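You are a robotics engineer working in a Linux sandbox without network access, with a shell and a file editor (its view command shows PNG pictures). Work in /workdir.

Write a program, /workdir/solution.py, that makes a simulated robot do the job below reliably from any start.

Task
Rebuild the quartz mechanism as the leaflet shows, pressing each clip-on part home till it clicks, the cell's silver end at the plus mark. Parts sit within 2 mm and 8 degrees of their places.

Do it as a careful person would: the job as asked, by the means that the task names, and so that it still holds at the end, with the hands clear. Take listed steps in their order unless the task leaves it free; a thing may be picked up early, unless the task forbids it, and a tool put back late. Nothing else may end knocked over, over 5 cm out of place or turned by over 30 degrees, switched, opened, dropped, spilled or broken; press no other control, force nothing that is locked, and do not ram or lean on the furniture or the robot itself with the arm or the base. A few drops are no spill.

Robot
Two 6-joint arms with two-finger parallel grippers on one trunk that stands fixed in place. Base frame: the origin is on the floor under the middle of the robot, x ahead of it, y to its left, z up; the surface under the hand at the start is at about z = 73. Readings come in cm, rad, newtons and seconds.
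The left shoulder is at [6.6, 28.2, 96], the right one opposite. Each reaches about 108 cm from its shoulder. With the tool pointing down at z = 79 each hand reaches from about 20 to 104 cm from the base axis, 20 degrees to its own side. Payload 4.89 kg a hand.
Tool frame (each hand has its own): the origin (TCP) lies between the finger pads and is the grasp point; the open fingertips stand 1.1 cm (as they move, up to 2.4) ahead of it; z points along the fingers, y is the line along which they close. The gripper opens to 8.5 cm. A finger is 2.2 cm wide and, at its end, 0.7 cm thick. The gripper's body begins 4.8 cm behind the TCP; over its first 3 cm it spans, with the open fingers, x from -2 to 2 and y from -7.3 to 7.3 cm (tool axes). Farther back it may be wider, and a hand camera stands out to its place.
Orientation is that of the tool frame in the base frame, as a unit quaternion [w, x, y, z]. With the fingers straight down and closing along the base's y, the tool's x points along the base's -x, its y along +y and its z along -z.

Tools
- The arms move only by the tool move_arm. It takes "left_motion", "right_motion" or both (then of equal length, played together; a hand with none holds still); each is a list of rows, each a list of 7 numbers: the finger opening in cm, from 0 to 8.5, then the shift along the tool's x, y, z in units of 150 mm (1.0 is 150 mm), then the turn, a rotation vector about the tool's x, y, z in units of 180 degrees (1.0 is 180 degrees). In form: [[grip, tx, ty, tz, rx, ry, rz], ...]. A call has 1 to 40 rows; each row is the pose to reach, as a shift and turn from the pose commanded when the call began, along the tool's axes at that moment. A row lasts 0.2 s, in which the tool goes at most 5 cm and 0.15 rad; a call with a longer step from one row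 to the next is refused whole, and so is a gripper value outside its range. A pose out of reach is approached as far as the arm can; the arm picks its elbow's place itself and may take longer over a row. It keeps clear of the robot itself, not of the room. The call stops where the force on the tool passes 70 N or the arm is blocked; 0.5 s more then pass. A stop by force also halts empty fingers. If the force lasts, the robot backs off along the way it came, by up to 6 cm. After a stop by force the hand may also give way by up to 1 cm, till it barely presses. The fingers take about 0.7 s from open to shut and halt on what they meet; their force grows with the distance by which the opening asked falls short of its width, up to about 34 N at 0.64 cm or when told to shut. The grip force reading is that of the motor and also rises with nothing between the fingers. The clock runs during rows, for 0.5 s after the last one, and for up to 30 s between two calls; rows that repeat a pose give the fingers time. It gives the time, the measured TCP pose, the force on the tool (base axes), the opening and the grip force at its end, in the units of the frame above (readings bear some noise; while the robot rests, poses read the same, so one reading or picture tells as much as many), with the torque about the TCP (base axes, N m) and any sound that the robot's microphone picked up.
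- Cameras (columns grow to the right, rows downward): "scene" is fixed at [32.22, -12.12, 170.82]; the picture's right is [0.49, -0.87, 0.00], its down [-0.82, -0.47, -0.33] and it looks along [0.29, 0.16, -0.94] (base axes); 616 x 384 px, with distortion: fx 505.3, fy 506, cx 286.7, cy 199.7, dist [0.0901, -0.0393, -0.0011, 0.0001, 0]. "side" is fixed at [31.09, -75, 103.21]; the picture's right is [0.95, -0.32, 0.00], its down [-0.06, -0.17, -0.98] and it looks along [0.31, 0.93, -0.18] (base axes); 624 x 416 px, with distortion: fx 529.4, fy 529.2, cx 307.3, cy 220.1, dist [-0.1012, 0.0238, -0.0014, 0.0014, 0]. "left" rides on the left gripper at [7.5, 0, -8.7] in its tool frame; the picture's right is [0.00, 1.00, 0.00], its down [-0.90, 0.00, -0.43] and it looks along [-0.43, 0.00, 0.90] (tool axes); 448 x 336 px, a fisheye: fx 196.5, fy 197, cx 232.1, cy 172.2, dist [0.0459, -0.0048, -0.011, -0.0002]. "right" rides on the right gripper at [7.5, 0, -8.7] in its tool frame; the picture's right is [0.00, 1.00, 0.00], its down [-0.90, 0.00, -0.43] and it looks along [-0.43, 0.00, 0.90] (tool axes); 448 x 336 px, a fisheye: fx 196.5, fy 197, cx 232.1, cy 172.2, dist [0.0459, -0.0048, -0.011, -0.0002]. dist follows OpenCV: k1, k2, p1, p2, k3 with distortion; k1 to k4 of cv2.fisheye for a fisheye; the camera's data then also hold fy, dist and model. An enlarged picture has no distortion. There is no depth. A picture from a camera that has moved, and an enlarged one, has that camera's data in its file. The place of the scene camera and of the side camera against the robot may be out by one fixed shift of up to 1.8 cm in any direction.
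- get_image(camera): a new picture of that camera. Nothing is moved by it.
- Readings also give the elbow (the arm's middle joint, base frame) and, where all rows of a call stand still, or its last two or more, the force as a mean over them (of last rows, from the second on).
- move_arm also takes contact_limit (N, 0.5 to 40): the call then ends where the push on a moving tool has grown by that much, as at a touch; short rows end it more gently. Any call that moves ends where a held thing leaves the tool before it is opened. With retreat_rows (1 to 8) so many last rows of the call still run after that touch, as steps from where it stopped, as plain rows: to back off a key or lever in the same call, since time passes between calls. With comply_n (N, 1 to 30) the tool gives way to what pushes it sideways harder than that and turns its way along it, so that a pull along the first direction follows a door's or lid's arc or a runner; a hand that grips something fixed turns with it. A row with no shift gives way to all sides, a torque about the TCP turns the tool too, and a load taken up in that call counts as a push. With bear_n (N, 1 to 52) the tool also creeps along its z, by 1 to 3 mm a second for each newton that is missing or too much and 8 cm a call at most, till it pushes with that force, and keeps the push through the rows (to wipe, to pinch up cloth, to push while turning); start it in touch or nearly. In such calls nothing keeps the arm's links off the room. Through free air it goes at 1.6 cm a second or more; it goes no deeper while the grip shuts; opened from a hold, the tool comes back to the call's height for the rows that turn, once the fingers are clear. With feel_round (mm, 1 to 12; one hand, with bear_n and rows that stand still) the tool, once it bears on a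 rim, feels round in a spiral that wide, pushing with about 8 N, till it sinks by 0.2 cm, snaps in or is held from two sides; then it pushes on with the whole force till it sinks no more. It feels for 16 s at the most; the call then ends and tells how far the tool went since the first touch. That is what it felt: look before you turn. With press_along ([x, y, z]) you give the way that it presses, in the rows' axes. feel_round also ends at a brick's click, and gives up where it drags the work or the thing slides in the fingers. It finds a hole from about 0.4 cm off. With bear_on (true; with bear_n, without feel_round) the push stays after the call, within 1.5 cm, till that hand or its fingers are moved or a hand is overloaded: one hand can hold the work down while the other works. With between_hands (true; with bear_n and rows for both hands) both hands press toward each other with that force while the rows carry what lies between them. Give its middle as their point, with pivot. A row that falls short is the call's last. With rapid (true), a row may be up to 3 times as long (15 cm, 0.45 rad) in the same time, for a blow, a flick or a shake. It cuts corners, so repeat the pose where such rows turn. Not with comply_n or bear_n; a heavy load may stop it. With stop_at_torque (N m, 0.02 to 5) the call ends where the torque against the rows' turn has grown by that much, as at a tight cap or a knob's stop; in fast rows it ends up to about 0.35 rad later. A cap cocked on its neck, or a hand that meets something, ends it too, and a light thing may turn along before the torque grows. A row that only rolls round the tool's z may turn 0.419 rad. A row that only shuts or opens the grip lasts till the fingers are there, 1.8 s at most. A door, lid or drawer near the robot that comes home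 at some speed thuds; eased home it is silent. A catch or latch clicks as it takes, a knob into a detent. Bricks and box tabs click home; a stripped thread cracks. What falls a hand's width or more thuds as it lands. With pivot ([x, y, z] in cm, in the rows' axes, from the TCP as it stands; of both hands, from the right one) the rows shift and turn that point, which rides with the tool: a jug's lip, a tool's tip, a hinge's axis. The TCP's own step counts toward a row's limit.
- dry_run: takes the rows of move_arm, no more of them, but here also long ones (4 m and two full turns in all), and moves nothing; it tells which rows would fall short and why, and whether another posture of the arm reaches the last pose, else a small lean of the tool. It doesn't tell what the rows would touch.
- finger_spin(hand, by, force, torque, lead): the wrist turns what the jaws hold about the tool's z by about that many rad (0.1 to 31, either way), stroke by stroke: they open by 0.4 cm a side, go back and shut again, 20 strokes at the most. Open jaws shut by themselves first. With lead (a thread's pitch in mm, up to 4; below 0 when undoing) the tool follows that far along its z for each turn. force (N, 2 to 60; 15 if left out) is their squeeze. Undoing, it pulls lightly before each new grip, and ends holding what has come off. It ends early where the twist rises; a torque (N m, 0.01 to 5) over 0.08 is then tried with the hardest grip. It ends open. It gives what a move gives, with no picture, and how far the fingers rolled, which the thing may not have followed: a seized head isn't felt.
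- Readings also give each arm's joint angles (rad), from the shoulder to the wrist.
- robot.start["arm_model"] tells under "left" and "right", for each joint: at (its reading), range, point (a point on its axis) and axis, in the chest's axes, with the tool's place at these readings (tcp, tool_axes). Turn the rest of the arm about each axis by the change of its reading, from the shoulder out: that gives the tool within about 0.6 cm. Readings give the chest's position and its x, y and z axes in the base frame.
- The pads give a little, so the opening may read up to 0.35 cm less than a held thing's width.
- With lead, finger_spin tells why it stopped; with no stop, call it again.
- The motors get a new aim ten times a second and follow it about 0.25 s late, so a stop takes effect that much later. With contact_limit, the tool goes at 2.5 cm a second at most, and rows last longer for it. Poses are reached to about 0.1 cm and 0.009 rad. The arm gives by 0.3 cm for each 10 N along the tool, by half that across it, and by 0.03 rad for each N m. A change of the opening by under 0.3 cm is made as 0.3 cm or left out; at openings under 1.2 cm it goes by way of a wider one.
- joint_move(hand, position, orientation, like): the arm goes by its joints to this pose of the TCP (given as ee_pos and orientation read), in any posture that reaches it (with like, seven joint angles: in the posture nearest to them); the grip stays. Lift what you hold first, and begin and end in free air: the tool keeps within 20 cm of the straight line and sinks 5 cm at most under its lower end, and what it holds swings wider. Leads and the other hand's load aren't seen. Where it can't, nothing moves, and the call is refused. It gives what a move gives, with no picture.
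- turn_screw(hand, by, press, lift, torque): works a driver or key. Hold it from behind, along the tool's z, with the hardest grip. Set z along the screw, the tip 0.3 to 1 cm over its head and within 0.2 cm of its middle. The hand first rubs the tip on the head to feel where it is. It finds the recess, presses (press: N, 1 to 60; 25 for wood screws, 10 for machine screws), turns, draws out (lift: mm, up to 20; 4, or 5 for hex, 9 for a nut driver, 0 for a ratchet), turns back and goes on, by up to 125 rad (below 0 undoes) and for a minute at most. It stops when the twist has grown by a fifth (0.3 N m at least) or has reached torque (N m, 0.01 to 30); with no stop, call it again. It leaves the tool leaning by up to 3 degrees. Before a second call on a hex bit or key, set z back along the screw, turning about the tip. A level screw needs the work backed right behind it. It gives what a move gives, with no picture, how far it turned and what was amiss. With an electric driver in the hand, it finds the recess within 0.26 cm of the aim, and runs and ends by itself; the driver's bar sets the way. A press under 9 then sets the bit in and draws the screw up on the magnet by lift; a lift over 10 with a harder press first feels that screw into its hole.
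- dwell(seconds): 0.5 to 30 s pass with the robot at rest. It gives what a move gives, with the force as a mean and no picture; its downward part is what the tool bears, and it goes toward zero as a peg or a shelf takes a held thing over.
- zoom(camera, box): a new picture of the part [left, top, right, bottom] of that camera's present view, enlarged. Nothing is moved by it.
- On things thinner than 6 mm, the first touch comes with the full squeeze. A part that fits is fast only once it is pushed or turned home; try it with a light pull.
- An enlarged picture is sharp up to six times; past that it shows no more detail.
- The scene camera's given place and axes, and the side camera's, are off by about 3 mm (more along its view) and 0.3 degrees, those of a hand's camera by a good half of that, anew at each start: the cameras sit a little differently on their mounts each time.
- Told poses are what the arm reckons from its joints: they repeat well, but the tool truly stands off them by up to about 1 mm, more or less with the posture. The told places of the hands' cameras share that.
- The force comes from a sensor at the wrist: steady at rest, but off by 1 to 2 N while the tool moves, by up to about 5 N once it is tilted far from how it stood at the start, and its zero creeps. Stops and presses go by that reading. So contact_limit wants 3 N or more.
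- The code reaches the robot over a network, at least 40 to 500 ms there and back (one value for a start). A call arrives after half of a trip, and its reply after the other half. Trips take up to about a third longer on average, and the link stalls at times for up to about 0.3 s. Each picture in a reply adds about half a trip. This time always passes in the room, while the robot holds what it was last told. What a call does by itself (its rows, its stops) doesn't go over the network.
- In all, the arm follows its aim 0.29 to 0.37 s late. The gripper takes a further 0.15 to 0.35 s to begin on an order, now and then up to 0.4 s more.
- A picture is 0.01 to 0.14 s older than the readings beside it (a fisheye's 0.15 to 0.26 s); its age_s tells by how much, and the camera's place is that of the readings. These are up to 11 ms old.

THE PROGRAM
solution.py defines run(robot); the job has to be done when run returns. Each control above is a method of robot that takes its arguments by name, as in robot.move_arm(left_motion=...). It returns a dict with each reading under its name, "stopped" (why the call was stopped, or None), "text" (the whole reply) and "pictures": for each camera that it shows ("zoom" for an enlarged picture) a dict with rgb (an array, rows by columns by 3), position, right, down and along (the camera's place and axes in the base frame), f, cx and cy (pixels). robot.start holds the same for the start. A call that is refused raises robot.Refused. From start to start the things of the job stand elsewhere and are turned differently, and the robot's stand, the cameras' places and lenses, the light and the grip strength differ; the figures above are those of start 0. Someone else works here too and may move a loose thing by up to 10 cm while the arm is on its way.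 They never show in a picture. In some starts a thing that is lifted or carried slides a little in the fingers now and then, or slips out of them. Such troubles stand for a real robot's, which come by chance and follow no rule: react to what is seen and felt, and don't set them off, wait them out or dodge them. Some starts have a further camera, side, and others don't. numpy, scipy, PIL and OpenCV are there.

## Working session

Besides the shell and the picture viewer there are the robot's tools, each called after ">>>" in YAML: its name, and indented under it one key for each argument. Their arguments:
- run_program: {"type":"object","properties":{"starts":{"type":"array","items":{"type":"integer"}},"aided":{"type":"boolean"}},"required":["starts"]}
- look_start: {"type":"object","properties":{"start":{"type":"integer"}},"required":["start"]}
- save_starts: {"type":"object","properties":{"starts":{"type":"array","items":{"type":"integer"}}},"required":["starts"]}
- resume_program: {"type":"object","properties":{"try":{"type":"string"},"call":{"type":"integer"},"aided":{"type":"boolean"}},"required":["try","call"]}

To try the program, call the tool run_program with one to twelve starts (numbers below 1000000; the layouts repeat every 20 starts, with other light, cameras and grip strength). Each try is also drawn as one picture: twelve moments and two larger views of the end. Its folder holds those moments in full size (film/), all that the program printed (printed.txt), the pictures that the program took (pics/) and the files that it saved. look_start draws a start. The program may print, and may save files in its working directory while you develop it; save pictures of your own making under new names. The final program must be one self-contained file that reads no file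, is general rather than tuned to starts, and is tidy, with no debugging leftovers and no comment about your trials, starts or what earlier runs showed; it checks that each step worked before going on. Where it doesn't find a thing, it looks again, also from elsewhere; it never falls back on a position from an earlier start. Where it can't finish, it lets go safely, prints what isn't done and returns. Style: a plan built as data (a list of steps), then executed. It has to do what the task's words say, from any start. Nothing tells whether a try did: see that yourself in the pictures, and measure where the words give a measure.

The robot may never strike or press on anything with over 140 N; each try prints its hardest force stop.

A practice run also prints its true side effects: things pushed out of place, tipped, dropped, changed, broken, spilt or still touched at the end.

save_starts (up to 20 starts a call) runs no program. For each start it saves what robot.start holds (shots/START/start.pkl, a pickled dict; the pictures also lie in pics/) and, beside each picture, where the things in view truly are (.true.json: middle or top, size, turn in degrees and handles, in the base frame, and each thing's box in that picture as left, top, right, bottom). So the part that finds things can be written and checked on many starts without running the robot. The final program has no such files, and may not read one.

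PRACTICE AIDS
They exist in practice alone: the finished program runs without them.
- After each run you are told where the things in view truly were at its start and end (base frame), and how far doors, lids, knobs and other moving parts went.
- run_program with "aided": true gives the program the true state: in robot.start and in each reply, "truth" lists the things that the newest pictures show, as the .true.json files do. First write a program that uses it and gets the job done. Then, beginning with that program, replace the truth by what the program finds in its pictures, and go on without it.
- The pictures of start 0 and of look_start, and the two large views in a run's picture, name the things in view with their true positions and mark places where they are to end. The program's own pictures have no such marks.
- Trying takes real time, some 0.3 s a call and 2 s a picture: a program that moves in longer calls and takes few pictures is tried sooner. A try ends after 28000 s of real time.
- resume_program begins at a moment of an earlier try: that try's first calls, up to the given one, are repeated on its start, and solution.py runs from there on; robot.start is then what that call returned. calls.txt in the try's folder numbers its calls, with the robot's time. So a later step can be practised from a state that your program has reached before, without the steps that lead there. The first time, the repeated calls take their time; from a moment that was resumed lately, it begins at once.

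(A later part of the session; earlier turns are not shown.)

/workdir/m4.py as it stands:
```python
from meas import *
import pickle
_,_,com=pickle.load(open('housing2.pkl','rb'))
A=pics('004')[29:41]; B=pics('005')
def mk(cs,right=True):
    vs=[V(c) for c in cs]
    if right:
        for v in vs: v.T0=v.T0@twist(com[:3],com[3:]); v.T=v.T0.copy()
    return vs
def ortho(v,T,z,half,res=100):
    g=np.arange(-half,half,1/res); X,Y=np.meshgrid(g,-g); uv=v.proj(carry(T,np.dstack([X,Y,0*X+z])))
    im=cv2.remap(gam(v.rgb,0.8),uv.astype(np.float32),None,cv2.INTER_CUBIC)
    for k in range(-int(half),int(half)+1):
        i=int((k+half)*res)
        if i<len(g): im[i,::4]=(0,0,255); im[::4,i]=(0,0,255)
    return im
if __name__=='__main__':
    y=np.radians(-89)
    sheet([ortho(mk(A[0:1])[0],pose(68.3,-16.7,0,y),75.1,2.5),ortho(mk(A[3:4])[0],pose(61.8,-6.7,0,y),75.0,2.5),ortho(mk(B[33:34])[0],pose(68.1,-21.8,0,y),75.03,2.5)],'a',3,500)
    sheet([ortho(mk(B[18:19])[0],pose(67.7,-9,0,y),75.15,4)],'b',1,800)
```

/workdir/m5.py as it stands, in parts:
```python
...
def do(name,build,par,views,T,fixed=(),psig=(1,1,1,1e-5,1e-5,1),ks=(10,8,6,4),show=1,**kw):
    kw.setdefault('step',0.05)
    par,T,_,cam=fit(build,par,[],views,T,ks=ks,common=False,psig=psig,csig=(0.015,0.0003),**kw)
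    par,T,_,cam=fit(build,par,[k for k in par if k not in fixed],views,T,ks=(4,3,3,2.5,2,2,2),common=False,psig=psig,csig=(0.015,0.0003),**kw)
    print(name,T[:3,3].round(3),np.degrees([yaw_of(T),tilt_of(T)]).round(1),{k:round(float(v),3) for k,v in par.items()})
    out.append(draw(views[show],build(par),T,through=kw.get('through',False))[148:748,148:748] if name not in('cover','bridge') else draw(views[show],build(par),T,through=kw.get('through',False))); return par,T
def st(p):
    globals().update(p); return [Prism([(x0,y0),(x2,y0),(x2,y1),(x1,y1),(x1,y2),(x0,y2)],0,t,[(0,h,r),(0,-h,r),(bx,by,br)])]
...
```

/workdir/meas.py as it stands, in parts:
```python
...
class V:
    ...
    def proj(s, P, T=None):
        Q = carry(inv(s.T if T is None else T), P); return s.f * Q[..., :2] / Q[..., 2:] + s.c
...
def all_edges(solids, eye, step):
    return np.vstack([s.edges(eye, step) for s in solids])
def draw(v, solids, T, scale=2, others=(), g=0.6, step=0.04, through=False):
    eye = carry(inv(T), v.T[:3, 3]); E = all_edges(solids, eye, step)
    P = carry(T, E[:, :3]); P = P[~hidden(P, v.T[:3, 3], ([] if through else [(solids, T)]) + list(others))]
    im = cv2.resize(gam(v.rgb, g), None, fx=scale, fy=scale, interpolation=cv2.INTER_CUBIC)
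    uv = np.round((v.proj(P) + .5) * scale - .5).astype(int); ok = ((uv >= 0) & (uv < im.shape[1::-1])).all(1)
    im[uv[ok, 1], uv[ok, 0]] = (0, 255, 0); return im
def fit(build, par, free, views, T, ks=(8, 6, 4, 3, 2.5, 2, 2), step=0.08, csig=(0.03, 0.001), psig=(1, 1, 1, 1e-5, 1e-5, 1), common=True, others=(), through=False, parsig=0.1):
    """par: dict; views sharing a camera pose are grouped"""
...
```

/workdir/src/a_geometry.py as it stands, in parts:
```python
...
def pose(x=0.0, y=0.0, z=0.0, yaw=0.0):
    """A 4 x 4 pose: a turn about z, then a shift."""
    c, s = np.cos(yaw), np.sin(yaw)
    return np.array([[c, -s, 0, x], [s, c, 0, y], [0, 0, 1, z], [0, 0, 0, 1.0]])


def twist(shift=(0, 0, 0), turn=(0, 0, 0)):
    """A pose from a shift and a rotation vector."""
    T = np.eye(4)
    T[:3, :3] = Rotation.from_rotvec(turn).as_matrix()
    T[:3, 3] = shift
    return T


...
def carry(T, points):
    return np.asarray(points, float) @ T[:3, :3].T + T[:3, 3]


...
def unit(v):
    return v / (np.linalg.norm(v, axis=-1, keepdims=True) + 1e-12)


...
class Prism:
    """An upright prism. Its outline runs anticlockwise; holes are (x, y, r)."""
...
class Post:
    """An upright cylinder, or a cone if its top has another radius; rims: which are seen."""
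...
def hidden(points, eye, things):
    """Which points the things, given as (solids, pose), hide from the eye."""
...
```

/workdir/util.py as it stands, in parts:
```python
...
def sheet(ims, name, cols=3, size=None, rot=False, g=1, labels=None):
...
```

View /workdir/v/a.png

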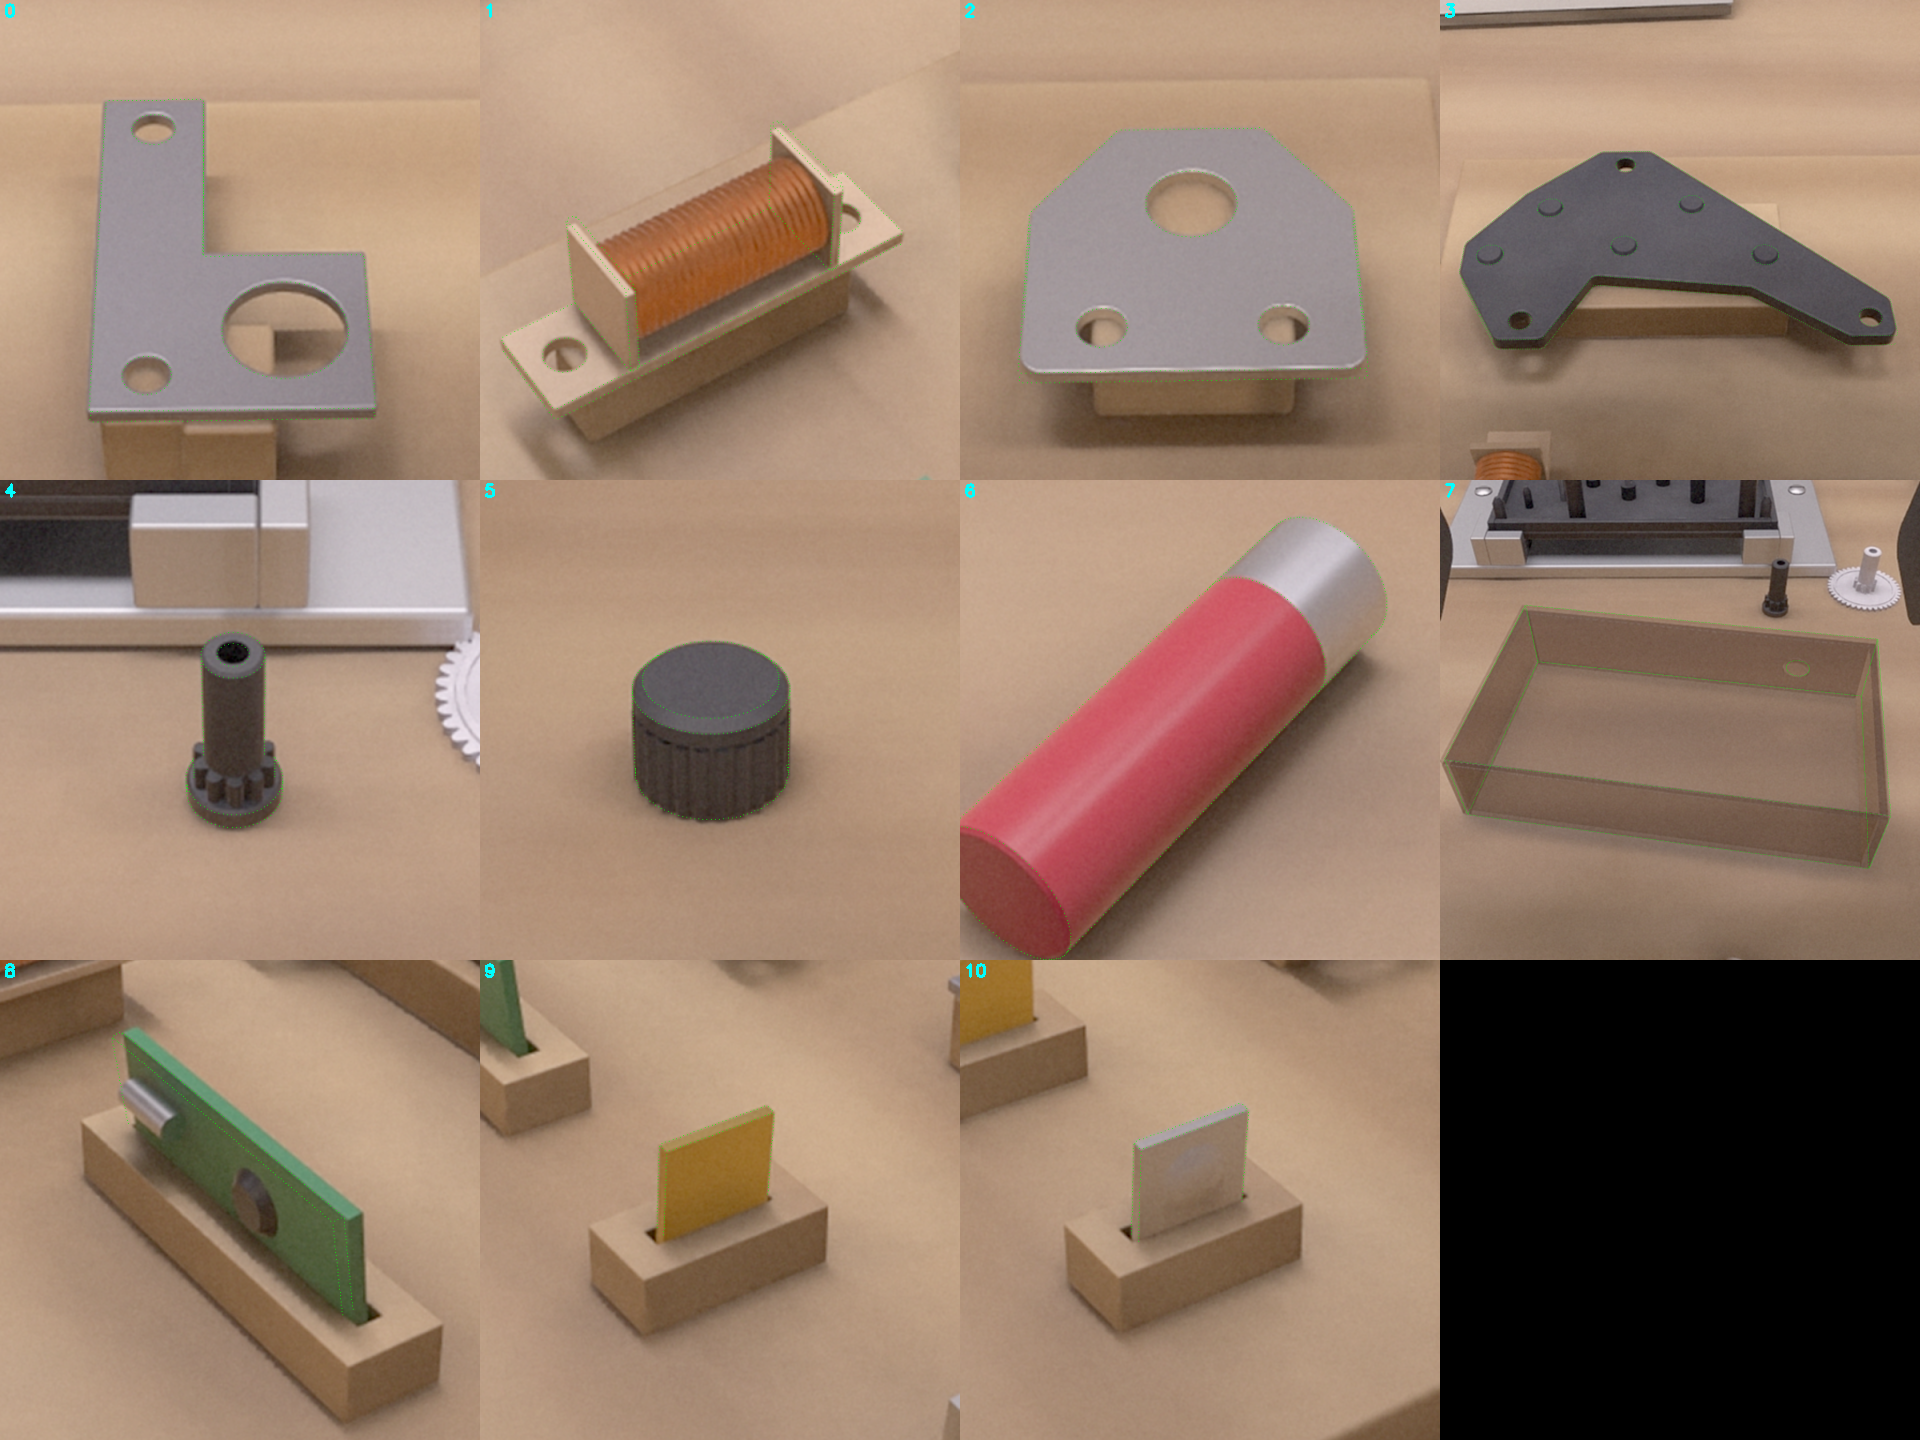

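```bash
cd /workdir; cat > m6.py <<'EOF'
from m4 import *
exec(open('m5.py').read().split('def st(')[0].split('\n',1)[1])
def teeth(n,rt,rr,wt,wr):
    a=(np.arange(n)[:,None]+np.array([-wr,-wt,wt,wr]))*2*np.pi/n; r=np.array([rr,rt,rt,rr])
    return np.column_stack([(r*np.cos(a)).ravel(),(r*np.sin(a)).ravel()])
for name,vs,P,R,h,pin in [('white',mk(A[9:12]),(57.85,-.3,73),1.15,1.6,1),('yellow',mk(B[0:3],0),(67,23.9,73),1.35,1.37,1),('blue',mk(B[3:6],0),(55.5,31.6,74.87),1.25,1.13,1),('red',mk(B[6:9],0),(58.9,21.1,74.87),1.45,.92,0),('green',mk(B[9:12],0),(51.9,24.6,74.87),.75,.92,0)]:
    def g0(p):
        globals().update(p); return [Post(0,0,r,0,.15,rims=(1,)),Post(0,0,hr,.4 if pin else .15,hz,bore=b,rims=(1,))]
    par,T,_,cam=fit(g0,dict(r=R-.05,hr=.28,hz=h-.03,b=.14),[],vs,pose(*P),ks=(16,14,12,10,8,6),psig=(1,1,1,1e-5,1e-5,1e-5),common=False,step=.04)
    a=np.linspace(0,2*np.pi,720,endpoint=False); uv=vs[0].proj(carry(T,np.column_stack([(R-.05)*np.cos(a),(R-.05)*np.sin(a),0*a+.15])))
    pr=cv2.remap(vs[0].im,uv[None].astype(np.float32),None,cv2.INTER_LINEAR)[0]; inn=vs[0].proj(carry(T,np.column_stack([(R-.25)*np.cos(a),(R-.25)*np.sin(a),0*a+.15])))
    ci=cv2.remap(vs[0].im,inn[None].astype(np.float32),None,cv2.INTER_LINEAR)[0]
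    F=np.fft.rfft(-norm(pr-ci,axis=1)); n=np.abs(F[15:80]).argmax()+15; ph=-np.angle(F[n])/n; print(name,n)
    def g1(p):
        globals().update(p); return [Prism(teeth(n,rt,rr,wt,wr),0,t),Post(0,0,hr,.4 if pin else t,hz,bore=b,rims=(1,) if pin else (0,1))]
    do(name,g1,dict(rt=R,rr=R-.12,wt=.13,wr=.33,t=.15,hr=.28,hz=h-.03,b=.14),vs,T@pose(yaw=ph),ks=(4,3,3),show=2,step=.06)
sheet(out,'a',3,600,rot=True)
EOF
time python3 m6.py | grep -v rms
cat > m7.py <<'EOF'
from m4 import *
exec(open('m5.py').read().split('def st(')[0].split('\n',1)[1])
def ca(p):
    globals().update(p); return [box(-w,w,-t,t,.75,h,foot=False)]
do('card',ca,dict(w=1.9,t=.08,h=1.85),mk(B[15:18]),pose(61.76,-11.85,74.0,y)@twist((0,0,0),(0.087,0,0)),psig=(1,1,1e-5,.01,1e-5,1),show=1,ks=(5,4))
def sl(p):
    globals().update(p); return [box(-w,w,-l,l,0,h),box(-iw,iw,-il,il,h,h)]
do('cardslot',sl,dict(w=2.3,l=.5,h=.7,iw=1.95,il=.14),mk(B[15:18]),pose(61.7,-11.85,73.97,y),show=1)
do('goldslot',sl,dict(w=.5,l=1.05,h=.7,iw=.11,il=.65),mk(B[21:24]),pose(61.87,-17.5,73.97,y),show=2)
v=mk(B[48:49],0)[0]
print(v.T)
sheet(out,'b',3,600,rot=True)
# fingers seen from the left hand
for i,g in enumerate((8.5,6,4,3,2,1,0)):
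    v=mk(B[39+i:40+i],0)[0]; print(g,v.T[:3,3],v.f,v.c) if i==0 else 0
T=pose(45.03,0,90)@twist((0,0,0),(np.pi/2,0,0))
sheet([ortho(mk(B[39+i:40+i],0)[0],T,-1.1,5,60) for i in (0,2,6)],'c',3,600)
EOF
python3 m7.py | grep -v rms
```

```text
white 77
white [57.874 -0.315 72.88 ] [-1.6  0. ] {'rt': 1.138, 'rr': 1.024, 'wt': 0.09, 'wr': 0.318, 't': 0.144, 'hr': 0.28, 'hz': 1.595, 'b': 0.115}
yellow 41
yellow [67.064 24.171 73.154] [2.6 0. ] {'rt': 1.343, 'rr': 1.23, 'wt': 0.178, 'wr': 0.403, 't': 0.113, 'hr': 0.269, 'hz': 1.308, 'b': 0.141}
blue 39
blue [55.568 31.783 75.065] [4.7 0. ] {'rt': 1.261, 'rr': 1.149, 'wt': 0.194, 'wr': 0.397, 't': 0.149, 'hr': 0.286, 'hz': 1.087, 'b': 0.122}
red 44
red [58.96  21.319 75.04 ] [-1.7  0. ] {'rt': 1.441, 'rr': 1.325, 'wt': 0.182, 'wr': 0.389, 't': 0.146, 'hr': 0.277, 'hz': 0.897, 'b': 0.137}
green 16
green [51.956 24.697 74.959] [7.2 0. ] {'rt': 0.731, 'rr': 0.658, 'wt': 0.116, 'wr': 0.32, 't': 0.167, 'hr': 0.285, 'hz': 0.87, 'b': 0.156}
card [ 61.789 -11.854  74.003] [-89.1   5.1] {'w': 1.902, 't': 0.083, 'h': 1.851}
cardslot [ 61.731 -11.865  73.879] [-89.1   0. ] {'w': 2.37, 'l': 0.492, 'h': 0.768, 'iw': 1.988, 'il': 0.11}
goldslot [ 61.863 -17.466  73.954] [-89.2   0. ] {'w': 0.512, 'l': 1.06, 'h': 0.683, 'iw': 0.127, 'il': 0.671}
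[[-2.85549090e-03  9.03644728e-01  4.28273338e-01  3.74800000e+01]
 [ 9.99995874e-01  2.44596844e-03  1.50649732e-03 -1.00000000e-02]
 [ 3.13795295e-04  4.28275873e-01 -9.03647984e-01  9.86900000e+01]
 [ 0.00000000e+00  0.00000000e+00  0.00000000e+00  1.00000000e+00]]
8.5 [44.99 25.07 91.11] 846.8 [226.3 223. ]
real	0m8.308s
user	0m12.016s
sys	0m0.104s
```

View /workdir/v/a.png

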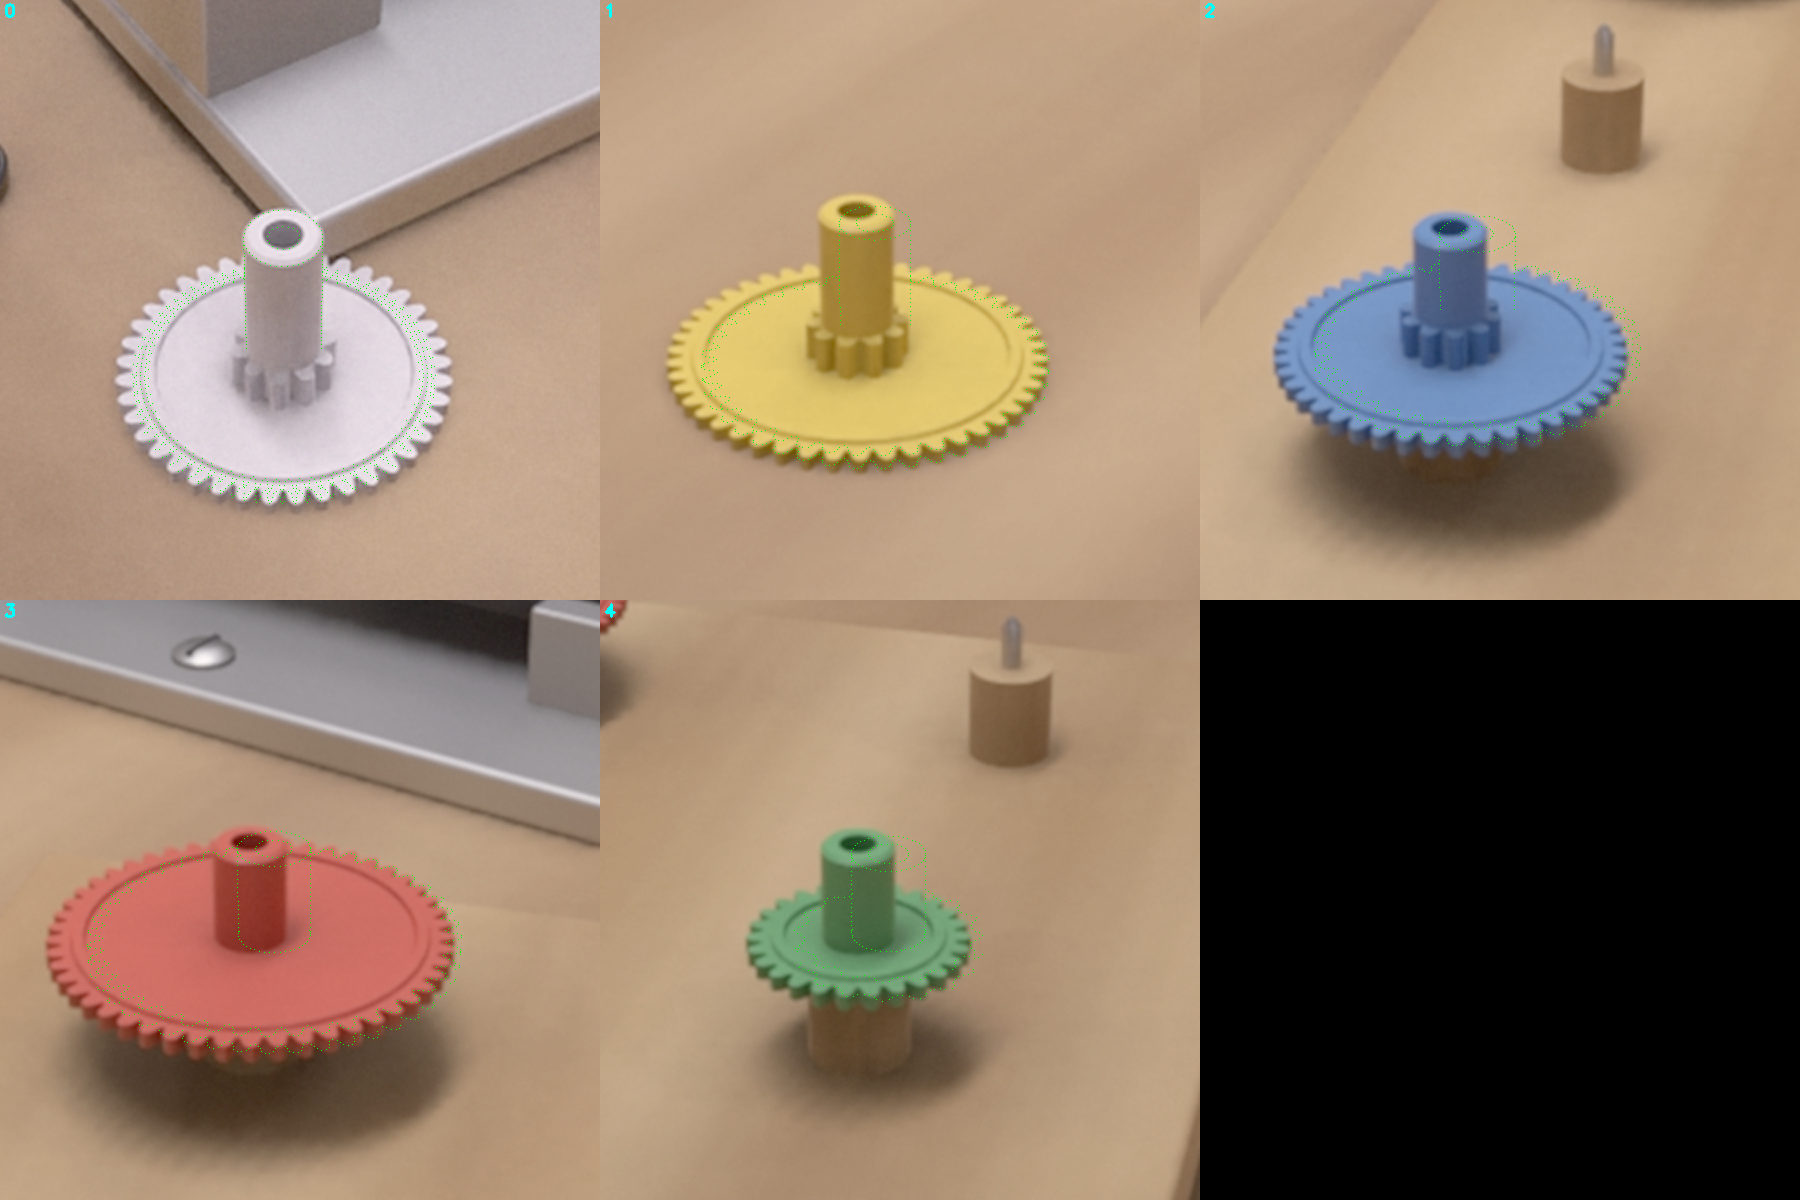

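View /workdir/v/c.png

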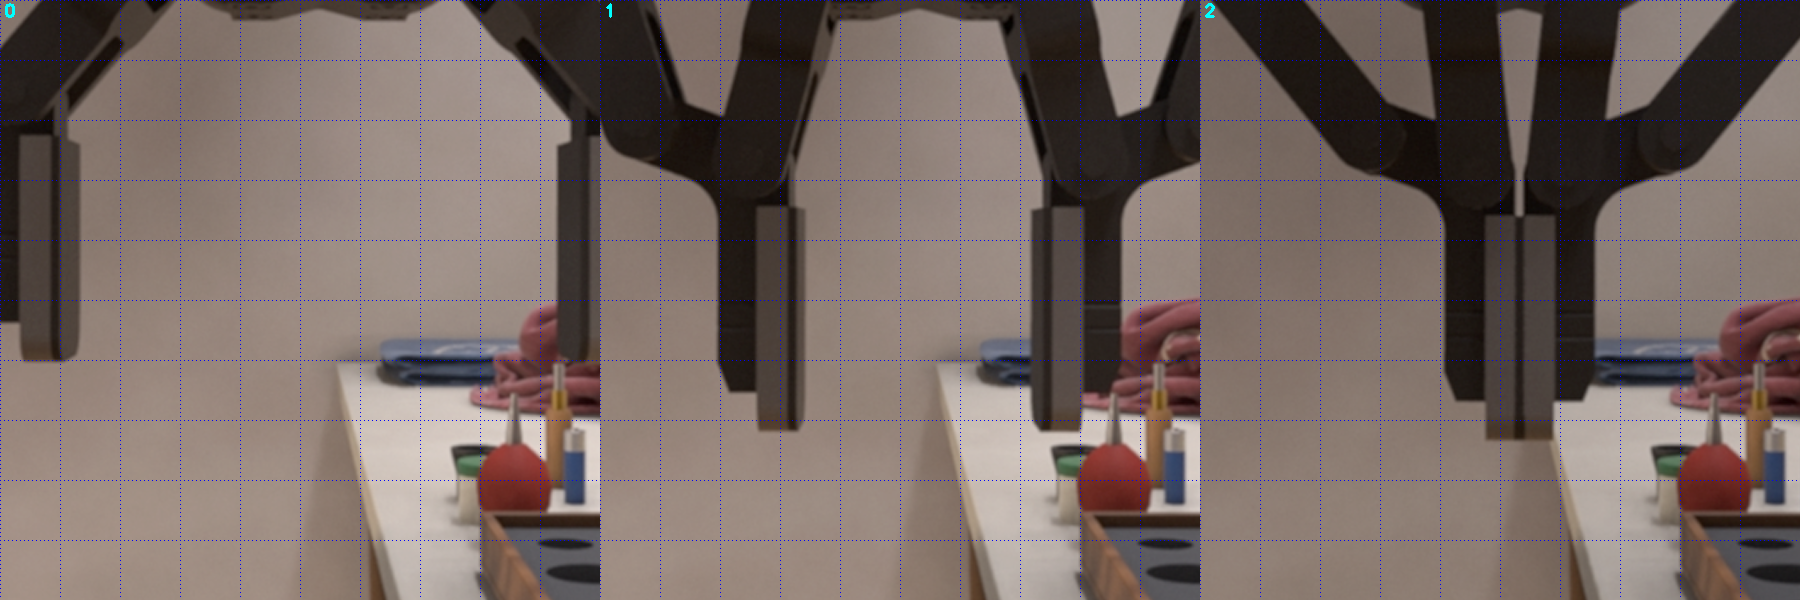

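```bash
cd /workdir; cat > m6.py <<'EOF'
from m4 import *
out=[]
def teeth(n,rt,rr,wt,wr):
    a=(np.arange(n)[:,None]+np.array([-wr,-wt,wt,wr]))*2*np.pi/n; r=np.array([rr,rt,rt,rr])
    return np.column_stack([(r*np.cos(a)).ravel(),(r*np.sin(a)).ravel()])
for name,vs,P,R,h,pin in [('white',mk(A[9:12]),(57.85,-.3,72.95),1.15,1.6,1),('yellow',mk(B[0:3],0),(67,23.9,73),1.35,1.37,1),('blue',mk(B[3:6],0),(55.5,31.6,74.87),1.25,1.13,1),('red',mk(B[6:9],0),(58.9,21.1,74.87),1.45,.92,0),('green',mk(B[9:12],0),(51.9,24.6,74.87),.75,.92,0)]:
    def g0(p):
        globals().update(p); return [Post(0,0,r,0,.17,rims=(1,)),Post(0,0,hr,.4 if pin else .15,hz,bore=b,rims=(1,))]
    p0=dict(r=R-.05,hr=.28,hz=h-.03,b=.14); T=pose(*P)
    for v in vs:  # 2D shift search
        E=all_edges(g0(p0),carry(inv(T),v.T[:3,3]),.03); Pw=carry(T,E[:,:3]); ok=~hidden(Pw,v.T[:3,3],[(g0(p0),T)]); uv=v.proj(Pw[ok]); t=unit(v.proj(Pw[ok]+1e-3*E[ok,3:])-uv)
        im=cv2.GaussianBlur(v.im,(0,0),2); gx,gy=cv2.Sobel(im,-1,1,0),cv2.Sobel(im,-1,0,1)
        best=max((np.sqrt(norm(gx[(q:=np.round(uv+(a,b)).astype(int))[:,1],q[:,0]]*t[:,1:]-gy[q[:,1],q[:,0]]*t[:,:1],axis=1)).mean(),a,b) for a in range(-30,31) for b in range(-30,31))
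        d=norm(v.T[:3,3]-P); v.T0=v.T0@twist((-best[1]*d/v.f,-best[2]*d/v.f,0)); v.T=v.T0.copy()
    a=np.linspace(0,2*np.pi,720,endpoint=False)
    def ring(r): return cv2.remap(vs[0].im,vs[0].proj(carry(T,np.column_stack([r*np.cos(a),r*np.sin(a),0*a+.17])))[None].astype(np.float32),None,cv2.INTER_LINEAR)[0]
    F=np.fft.rfft(-norm(ring(R-.05)-ring(R-.35),axis=1)); n=np.abs(F[15:60]).argmax()+15; ph=-np.angle(F[n])/n; print(name,n)
    def g1(p):
        globals().update(p); return [Prism(teeth(n,rt,rr,wt,wr),0,t,holes=[(0,0,ri)]),Post(0,0,hr,.4 if pin else t,hz,bore=b,rims=(1,) if pin else (0,1))]
    par=dict(rt=R,rr=R-.12,wt=.13,wr=.35,t=.17,hr=.28,hz=h-.03,b=.14,ri=R-.25); T=T@pose(yaw=ph)
    for v in vs: 
        _,_,_,cam=fit(g1,par,[],[v],T,ks=(3,3,3),common=False,psig=[1e-5]*5+[.02],csig=(.1,1e-5),step=.06); v.T0=v.T.copy()
    par,T,_,cam=fit(g1,par,[k for k in par if k!='rt'],vs,T,ks=(3,3,2.5,2,2,2),common=False,psig=[1e-5]*5+[1],csig=(.1,1e-5),step=.06)
    print(name,{k:round(float(v),3) for k,v in par.items()})
    out.append(draw(vs[1],g1(par),T,3)[372:972,372:972])
sheet(out,'a',3,600,rot=True)
EOF
time python3 m6.py | grep -v rms
```

```text
white 35
white {'rt': 1.15, 'rr': 1.031, 'wt': 0.108, 'wr': 0.385, 't': 0.161, 'hr': 0.28, 'hz': 1.51, 'b': 0.132, 'ri': 0.904}
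yellow 41
yellow {'rt': 1.35, 'rr': 1.237, 'wt': 0.145, 'wr': 0.39, 't': 0.149, 'hr': 0.281, 'hz': 1.308, 'b': 0.14, 'ri': 1.122}
blue 38
blue {'rt': 1.25, 'rr': 1.126, 'wt': 0.149, 'wr': 0.386, 't': 0.2, 'hr': 0.281, 'hz': 1.118, 'b': 0.138, 'ri': 1.025}
red 44
red {'rt': 1.45, 'rr': 1.336, 'wt': 0.143, 'wr': 0.374, 't': 0.189, 'hr': 0.279, 'hz': 0.884, 'b': 0.134, 'ri': 1.226}
green 15
green {'rt': 0.75, 'rr': 0.596, 'wt': 0.149, 'wr': 0.359, 't': 0.166, 'hr': 0.282, 'hz': 0.873, 'b': 0.141, 'ri': 0.532}
real	0m8.323s
user	0m11.267s
sys	0m0.115s
```

View /workdir/v/a.png

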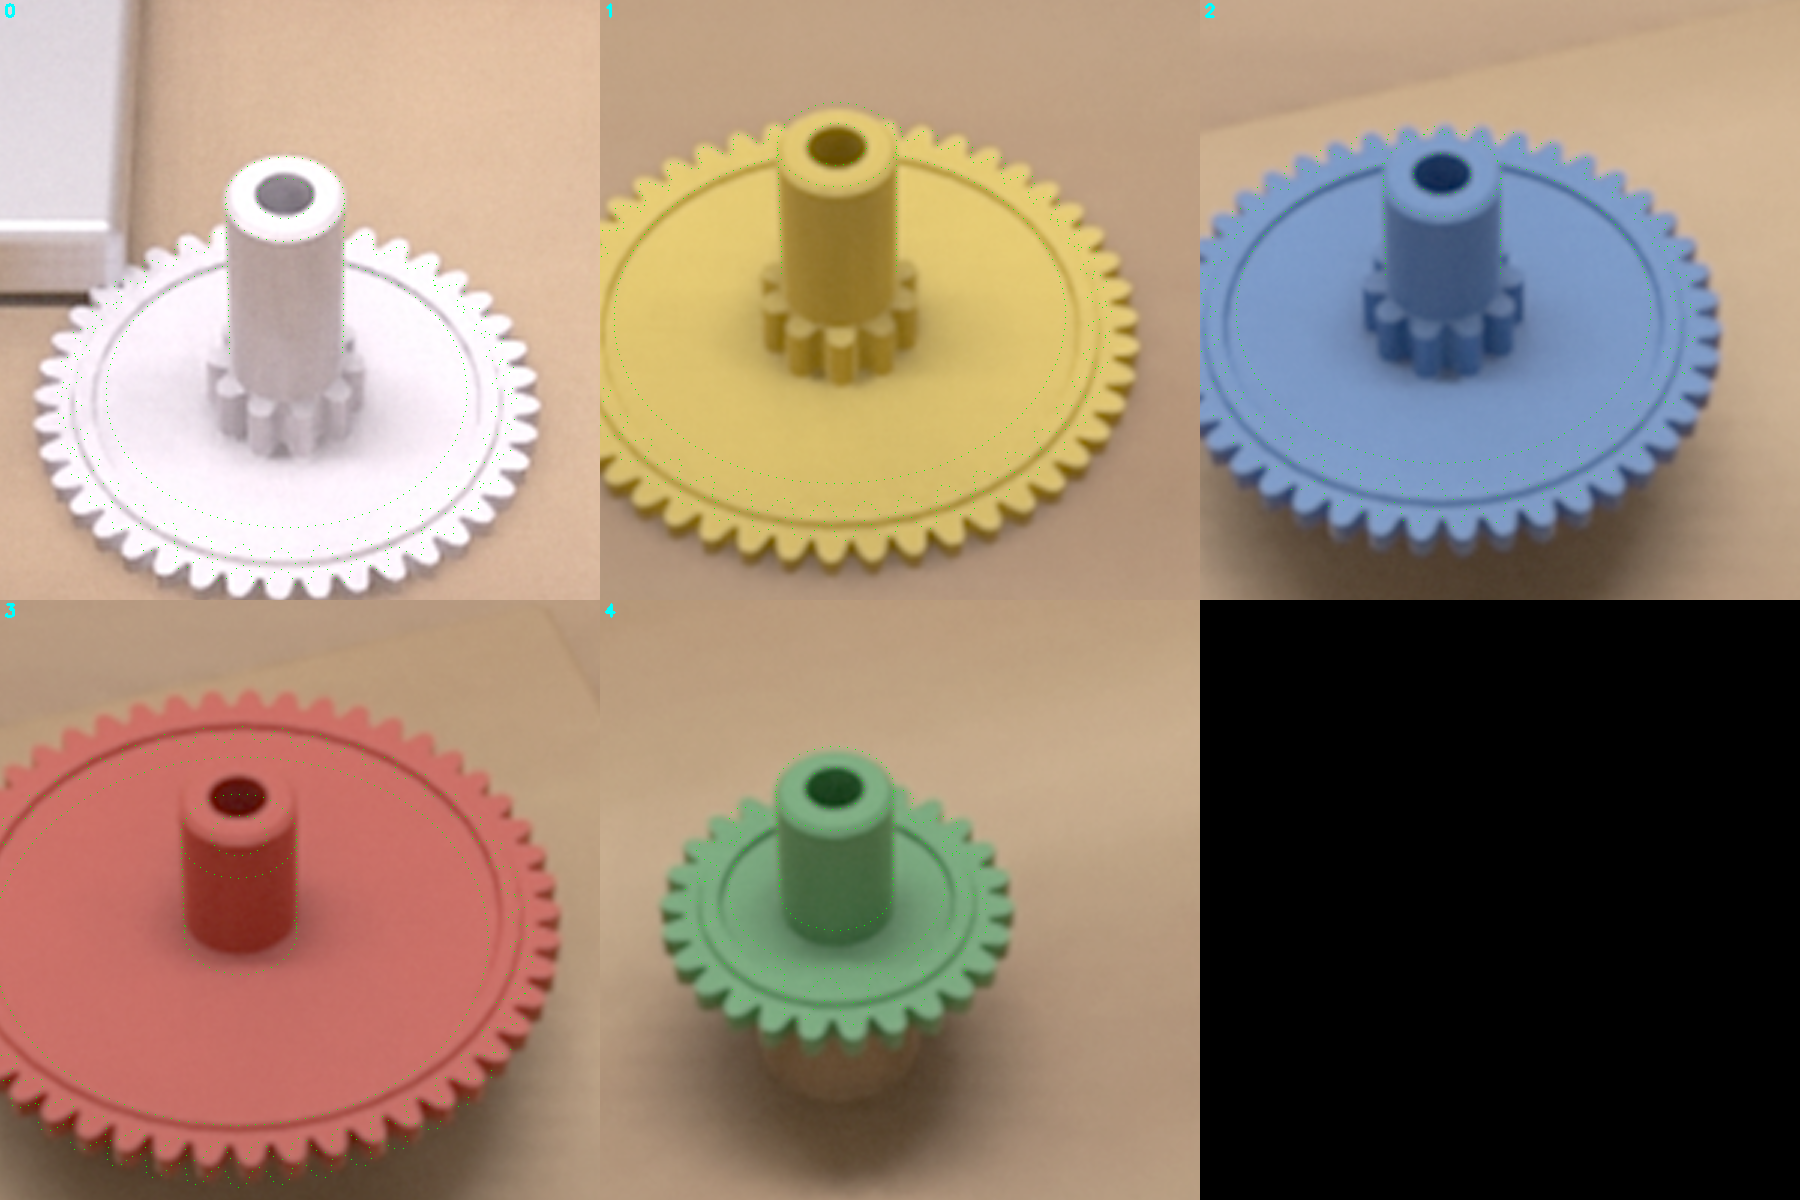

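```bash
cd /workdir; cat > m8.py <<'EOF'
from m4 import *
ims=[]
for name,v,P,R in [('white',mk(A[9:10])[0],(57.87,-.31,73.1),1.15),('yellow',mk(B[0:1],0)[0],(67.06,24.17,73.2),1.35),('blue',mk(B[3:4],0)[0],(55.57,31.78,75.1),1.25),('red',mk(B[6:7],0)[0],(58.96,21.3,75.1),1.45),('green',mk(B[9:10],0)[0],(51.96,24.7,75.1),.75)]:
    a=np.linspace(0,2*np.pi,720,endpoint=False)
    def ring(c,r): return cv2.remap(v.im,v.proj(np.column_stack([c[0]+r*np.cos(a),c[1]+r*np.sin(a),0*a+P[2]]))[None].astype(np.float32),None,cv2.INTER_LINEAR)[0]
    best=[]
    for dx in np.arange(-.25,.25,.015):
        for dy in np.arange(-.25,.25,.015):
            F=norm(np.abs(np.fft.rfft(ring((P[0]+dx,P[1]+dy),R-.05),axis=0)),axis=1); n=F[15:70].argmax()+15; best.append((F[n],n,dx,dy))
    best.sort(reverse=True); print(name,np.round(best[:2],2).tolist(), np.round(next(b for b in best if b[1]!=best[0][1]),2))
    c=(P[0]+best[0][2],P[1]+best[0][3]); ims.append(np.array([ring(c,r) for r in np.arange(R+.1,R-.4,-.01)]))
Image.fromarray(cv2.resize(np.vstack(ims).astype(np.uint8),None,fx=2,fy=2)).save('v/a.png')
EOF
python3 m8.py
```

```text
white [[14258.82, 36.0, -0.16, -0.01], [14252.68, 36.0, -0.16, -0.02]] [ 1.301517e+04  3.700000e+01 -1.300000e-01 -5.000000e-02]
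yellow [[6517.19, 42.0, 0.07, -0.11], [6501.91, 41.0, 0.11, -0.16]] [ 6.50191e+03  4.10000e+01  1.10000e-01 -1.60000e-01]
blue [[7550.49, 38.0, -0.05, 0.1], [7530.83, 38.0, -0.05, 0.11]] [ 7.33591e+03  3.90000e+01 -4.00000e-02  1.00000e-01]
red [[5106.49, 45.0, -0.02, 0.14], [5095.31, 44.0, -0.04, 0.16]] [ 5.09531e+03  4.40000e+01 -4.00000e-02  1.60000e-01]
green [[5850.57, 22.0, -0.04, 0.19], [5820.08, 22.0, -0.04, 0.17]] [ 5.57603e+03  2.10000e+01 -5.00000e-02  1.60000e-01]
```

View /workdir/v/a.png

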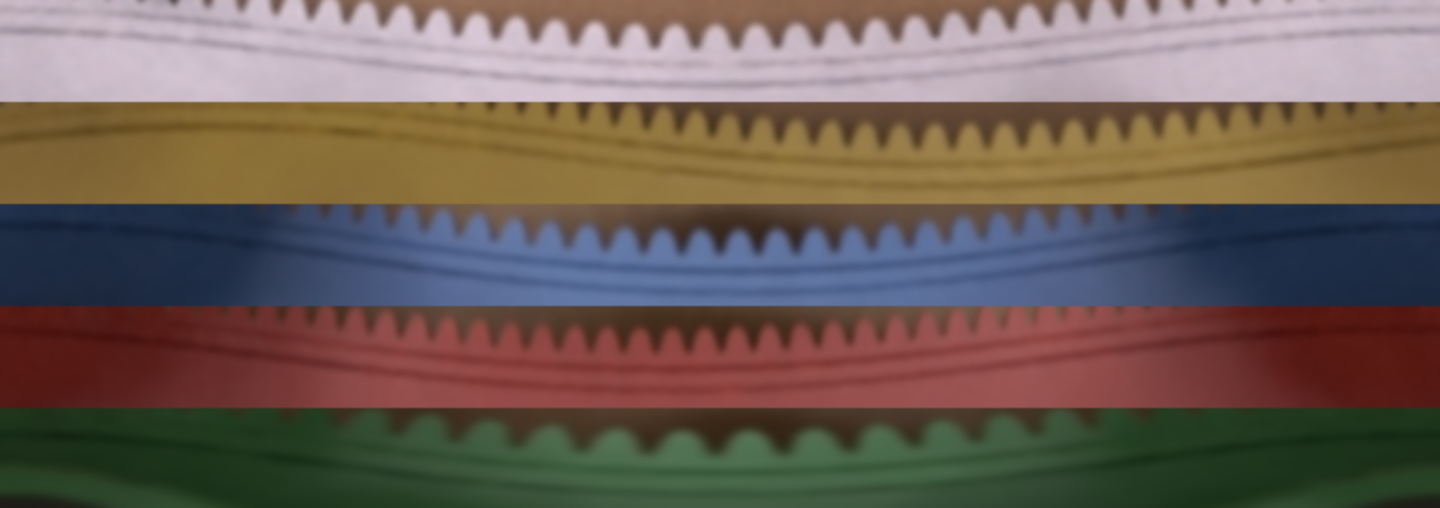

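```bash
cd /workdir; sed -i 's/,1.15,1.6,1)/,1.25,1.6,1)/; s/,1.35,1.37,1)/,1.45,1.37,1)/; s/,1.25,1.13,1)/,1.35,1.13,1)/; s/,1.45,.92,0)/,1.55,.92,0)/; s/,.75,.92,0)/,.85,.92,0)/; s/if k!=.rt.\]/]/; s/ri=R-.25/ri=R-.28/; s/par=dict(rt=R,rr=R-.12/par=dict(rt=R,rr=R-.13/' m6.py; sed -i 's/psig=\[1e-5\]\*5+\[1\],csig=(.1,1e-5)/psig=[1,1,.02,1e-5,1e-5,1],csig=(.03,1e-5)/' m6.py; python3 m6.py | grep -v rms
```

```text
white 40
white {'rt': 1.26, 'rr': 1.15, 'wt': 0.186, 'wr': 0.422, 't': 0.118, 'hr': 0.279, 'hz': 1.544, 'b': 0.137, 'ri': 0.983}
yellow 46
yellow {'rt': 1.476, 'rr': 1.301, 'wt': 0.217, 'wr': 0.514, 't': 0.123, 'hr': 0.281, 'hz': 1.357, 'b': 0.139, 'ri': 1.158}
blue 43
blue {'rt': 1.377, 'rr': 1.2, 'wt': 0.212, 'wr': 0.501, 't': 0.127, 'hr': 0.28, 'hz': 1.059, 'b': 0.141, 'ri': 1.057}
red 49
red {'rt': 1.589, 'rr': 1.414, 'wt': 0.213, 'wr': 0.502, 't': 0.123, 'hr': 0.28, 'hz': 0.83, 'b': 0.146, 'ri': 1.273}
green 25
green {'rt': 0.861, 'rr': 0.709, 'wt': 0.139, 'wr': 0.382, 't': 0.172, 'hr': 0.28, 'hz': 0.91, 'b': 0.143, 'ri': 0.589}
```

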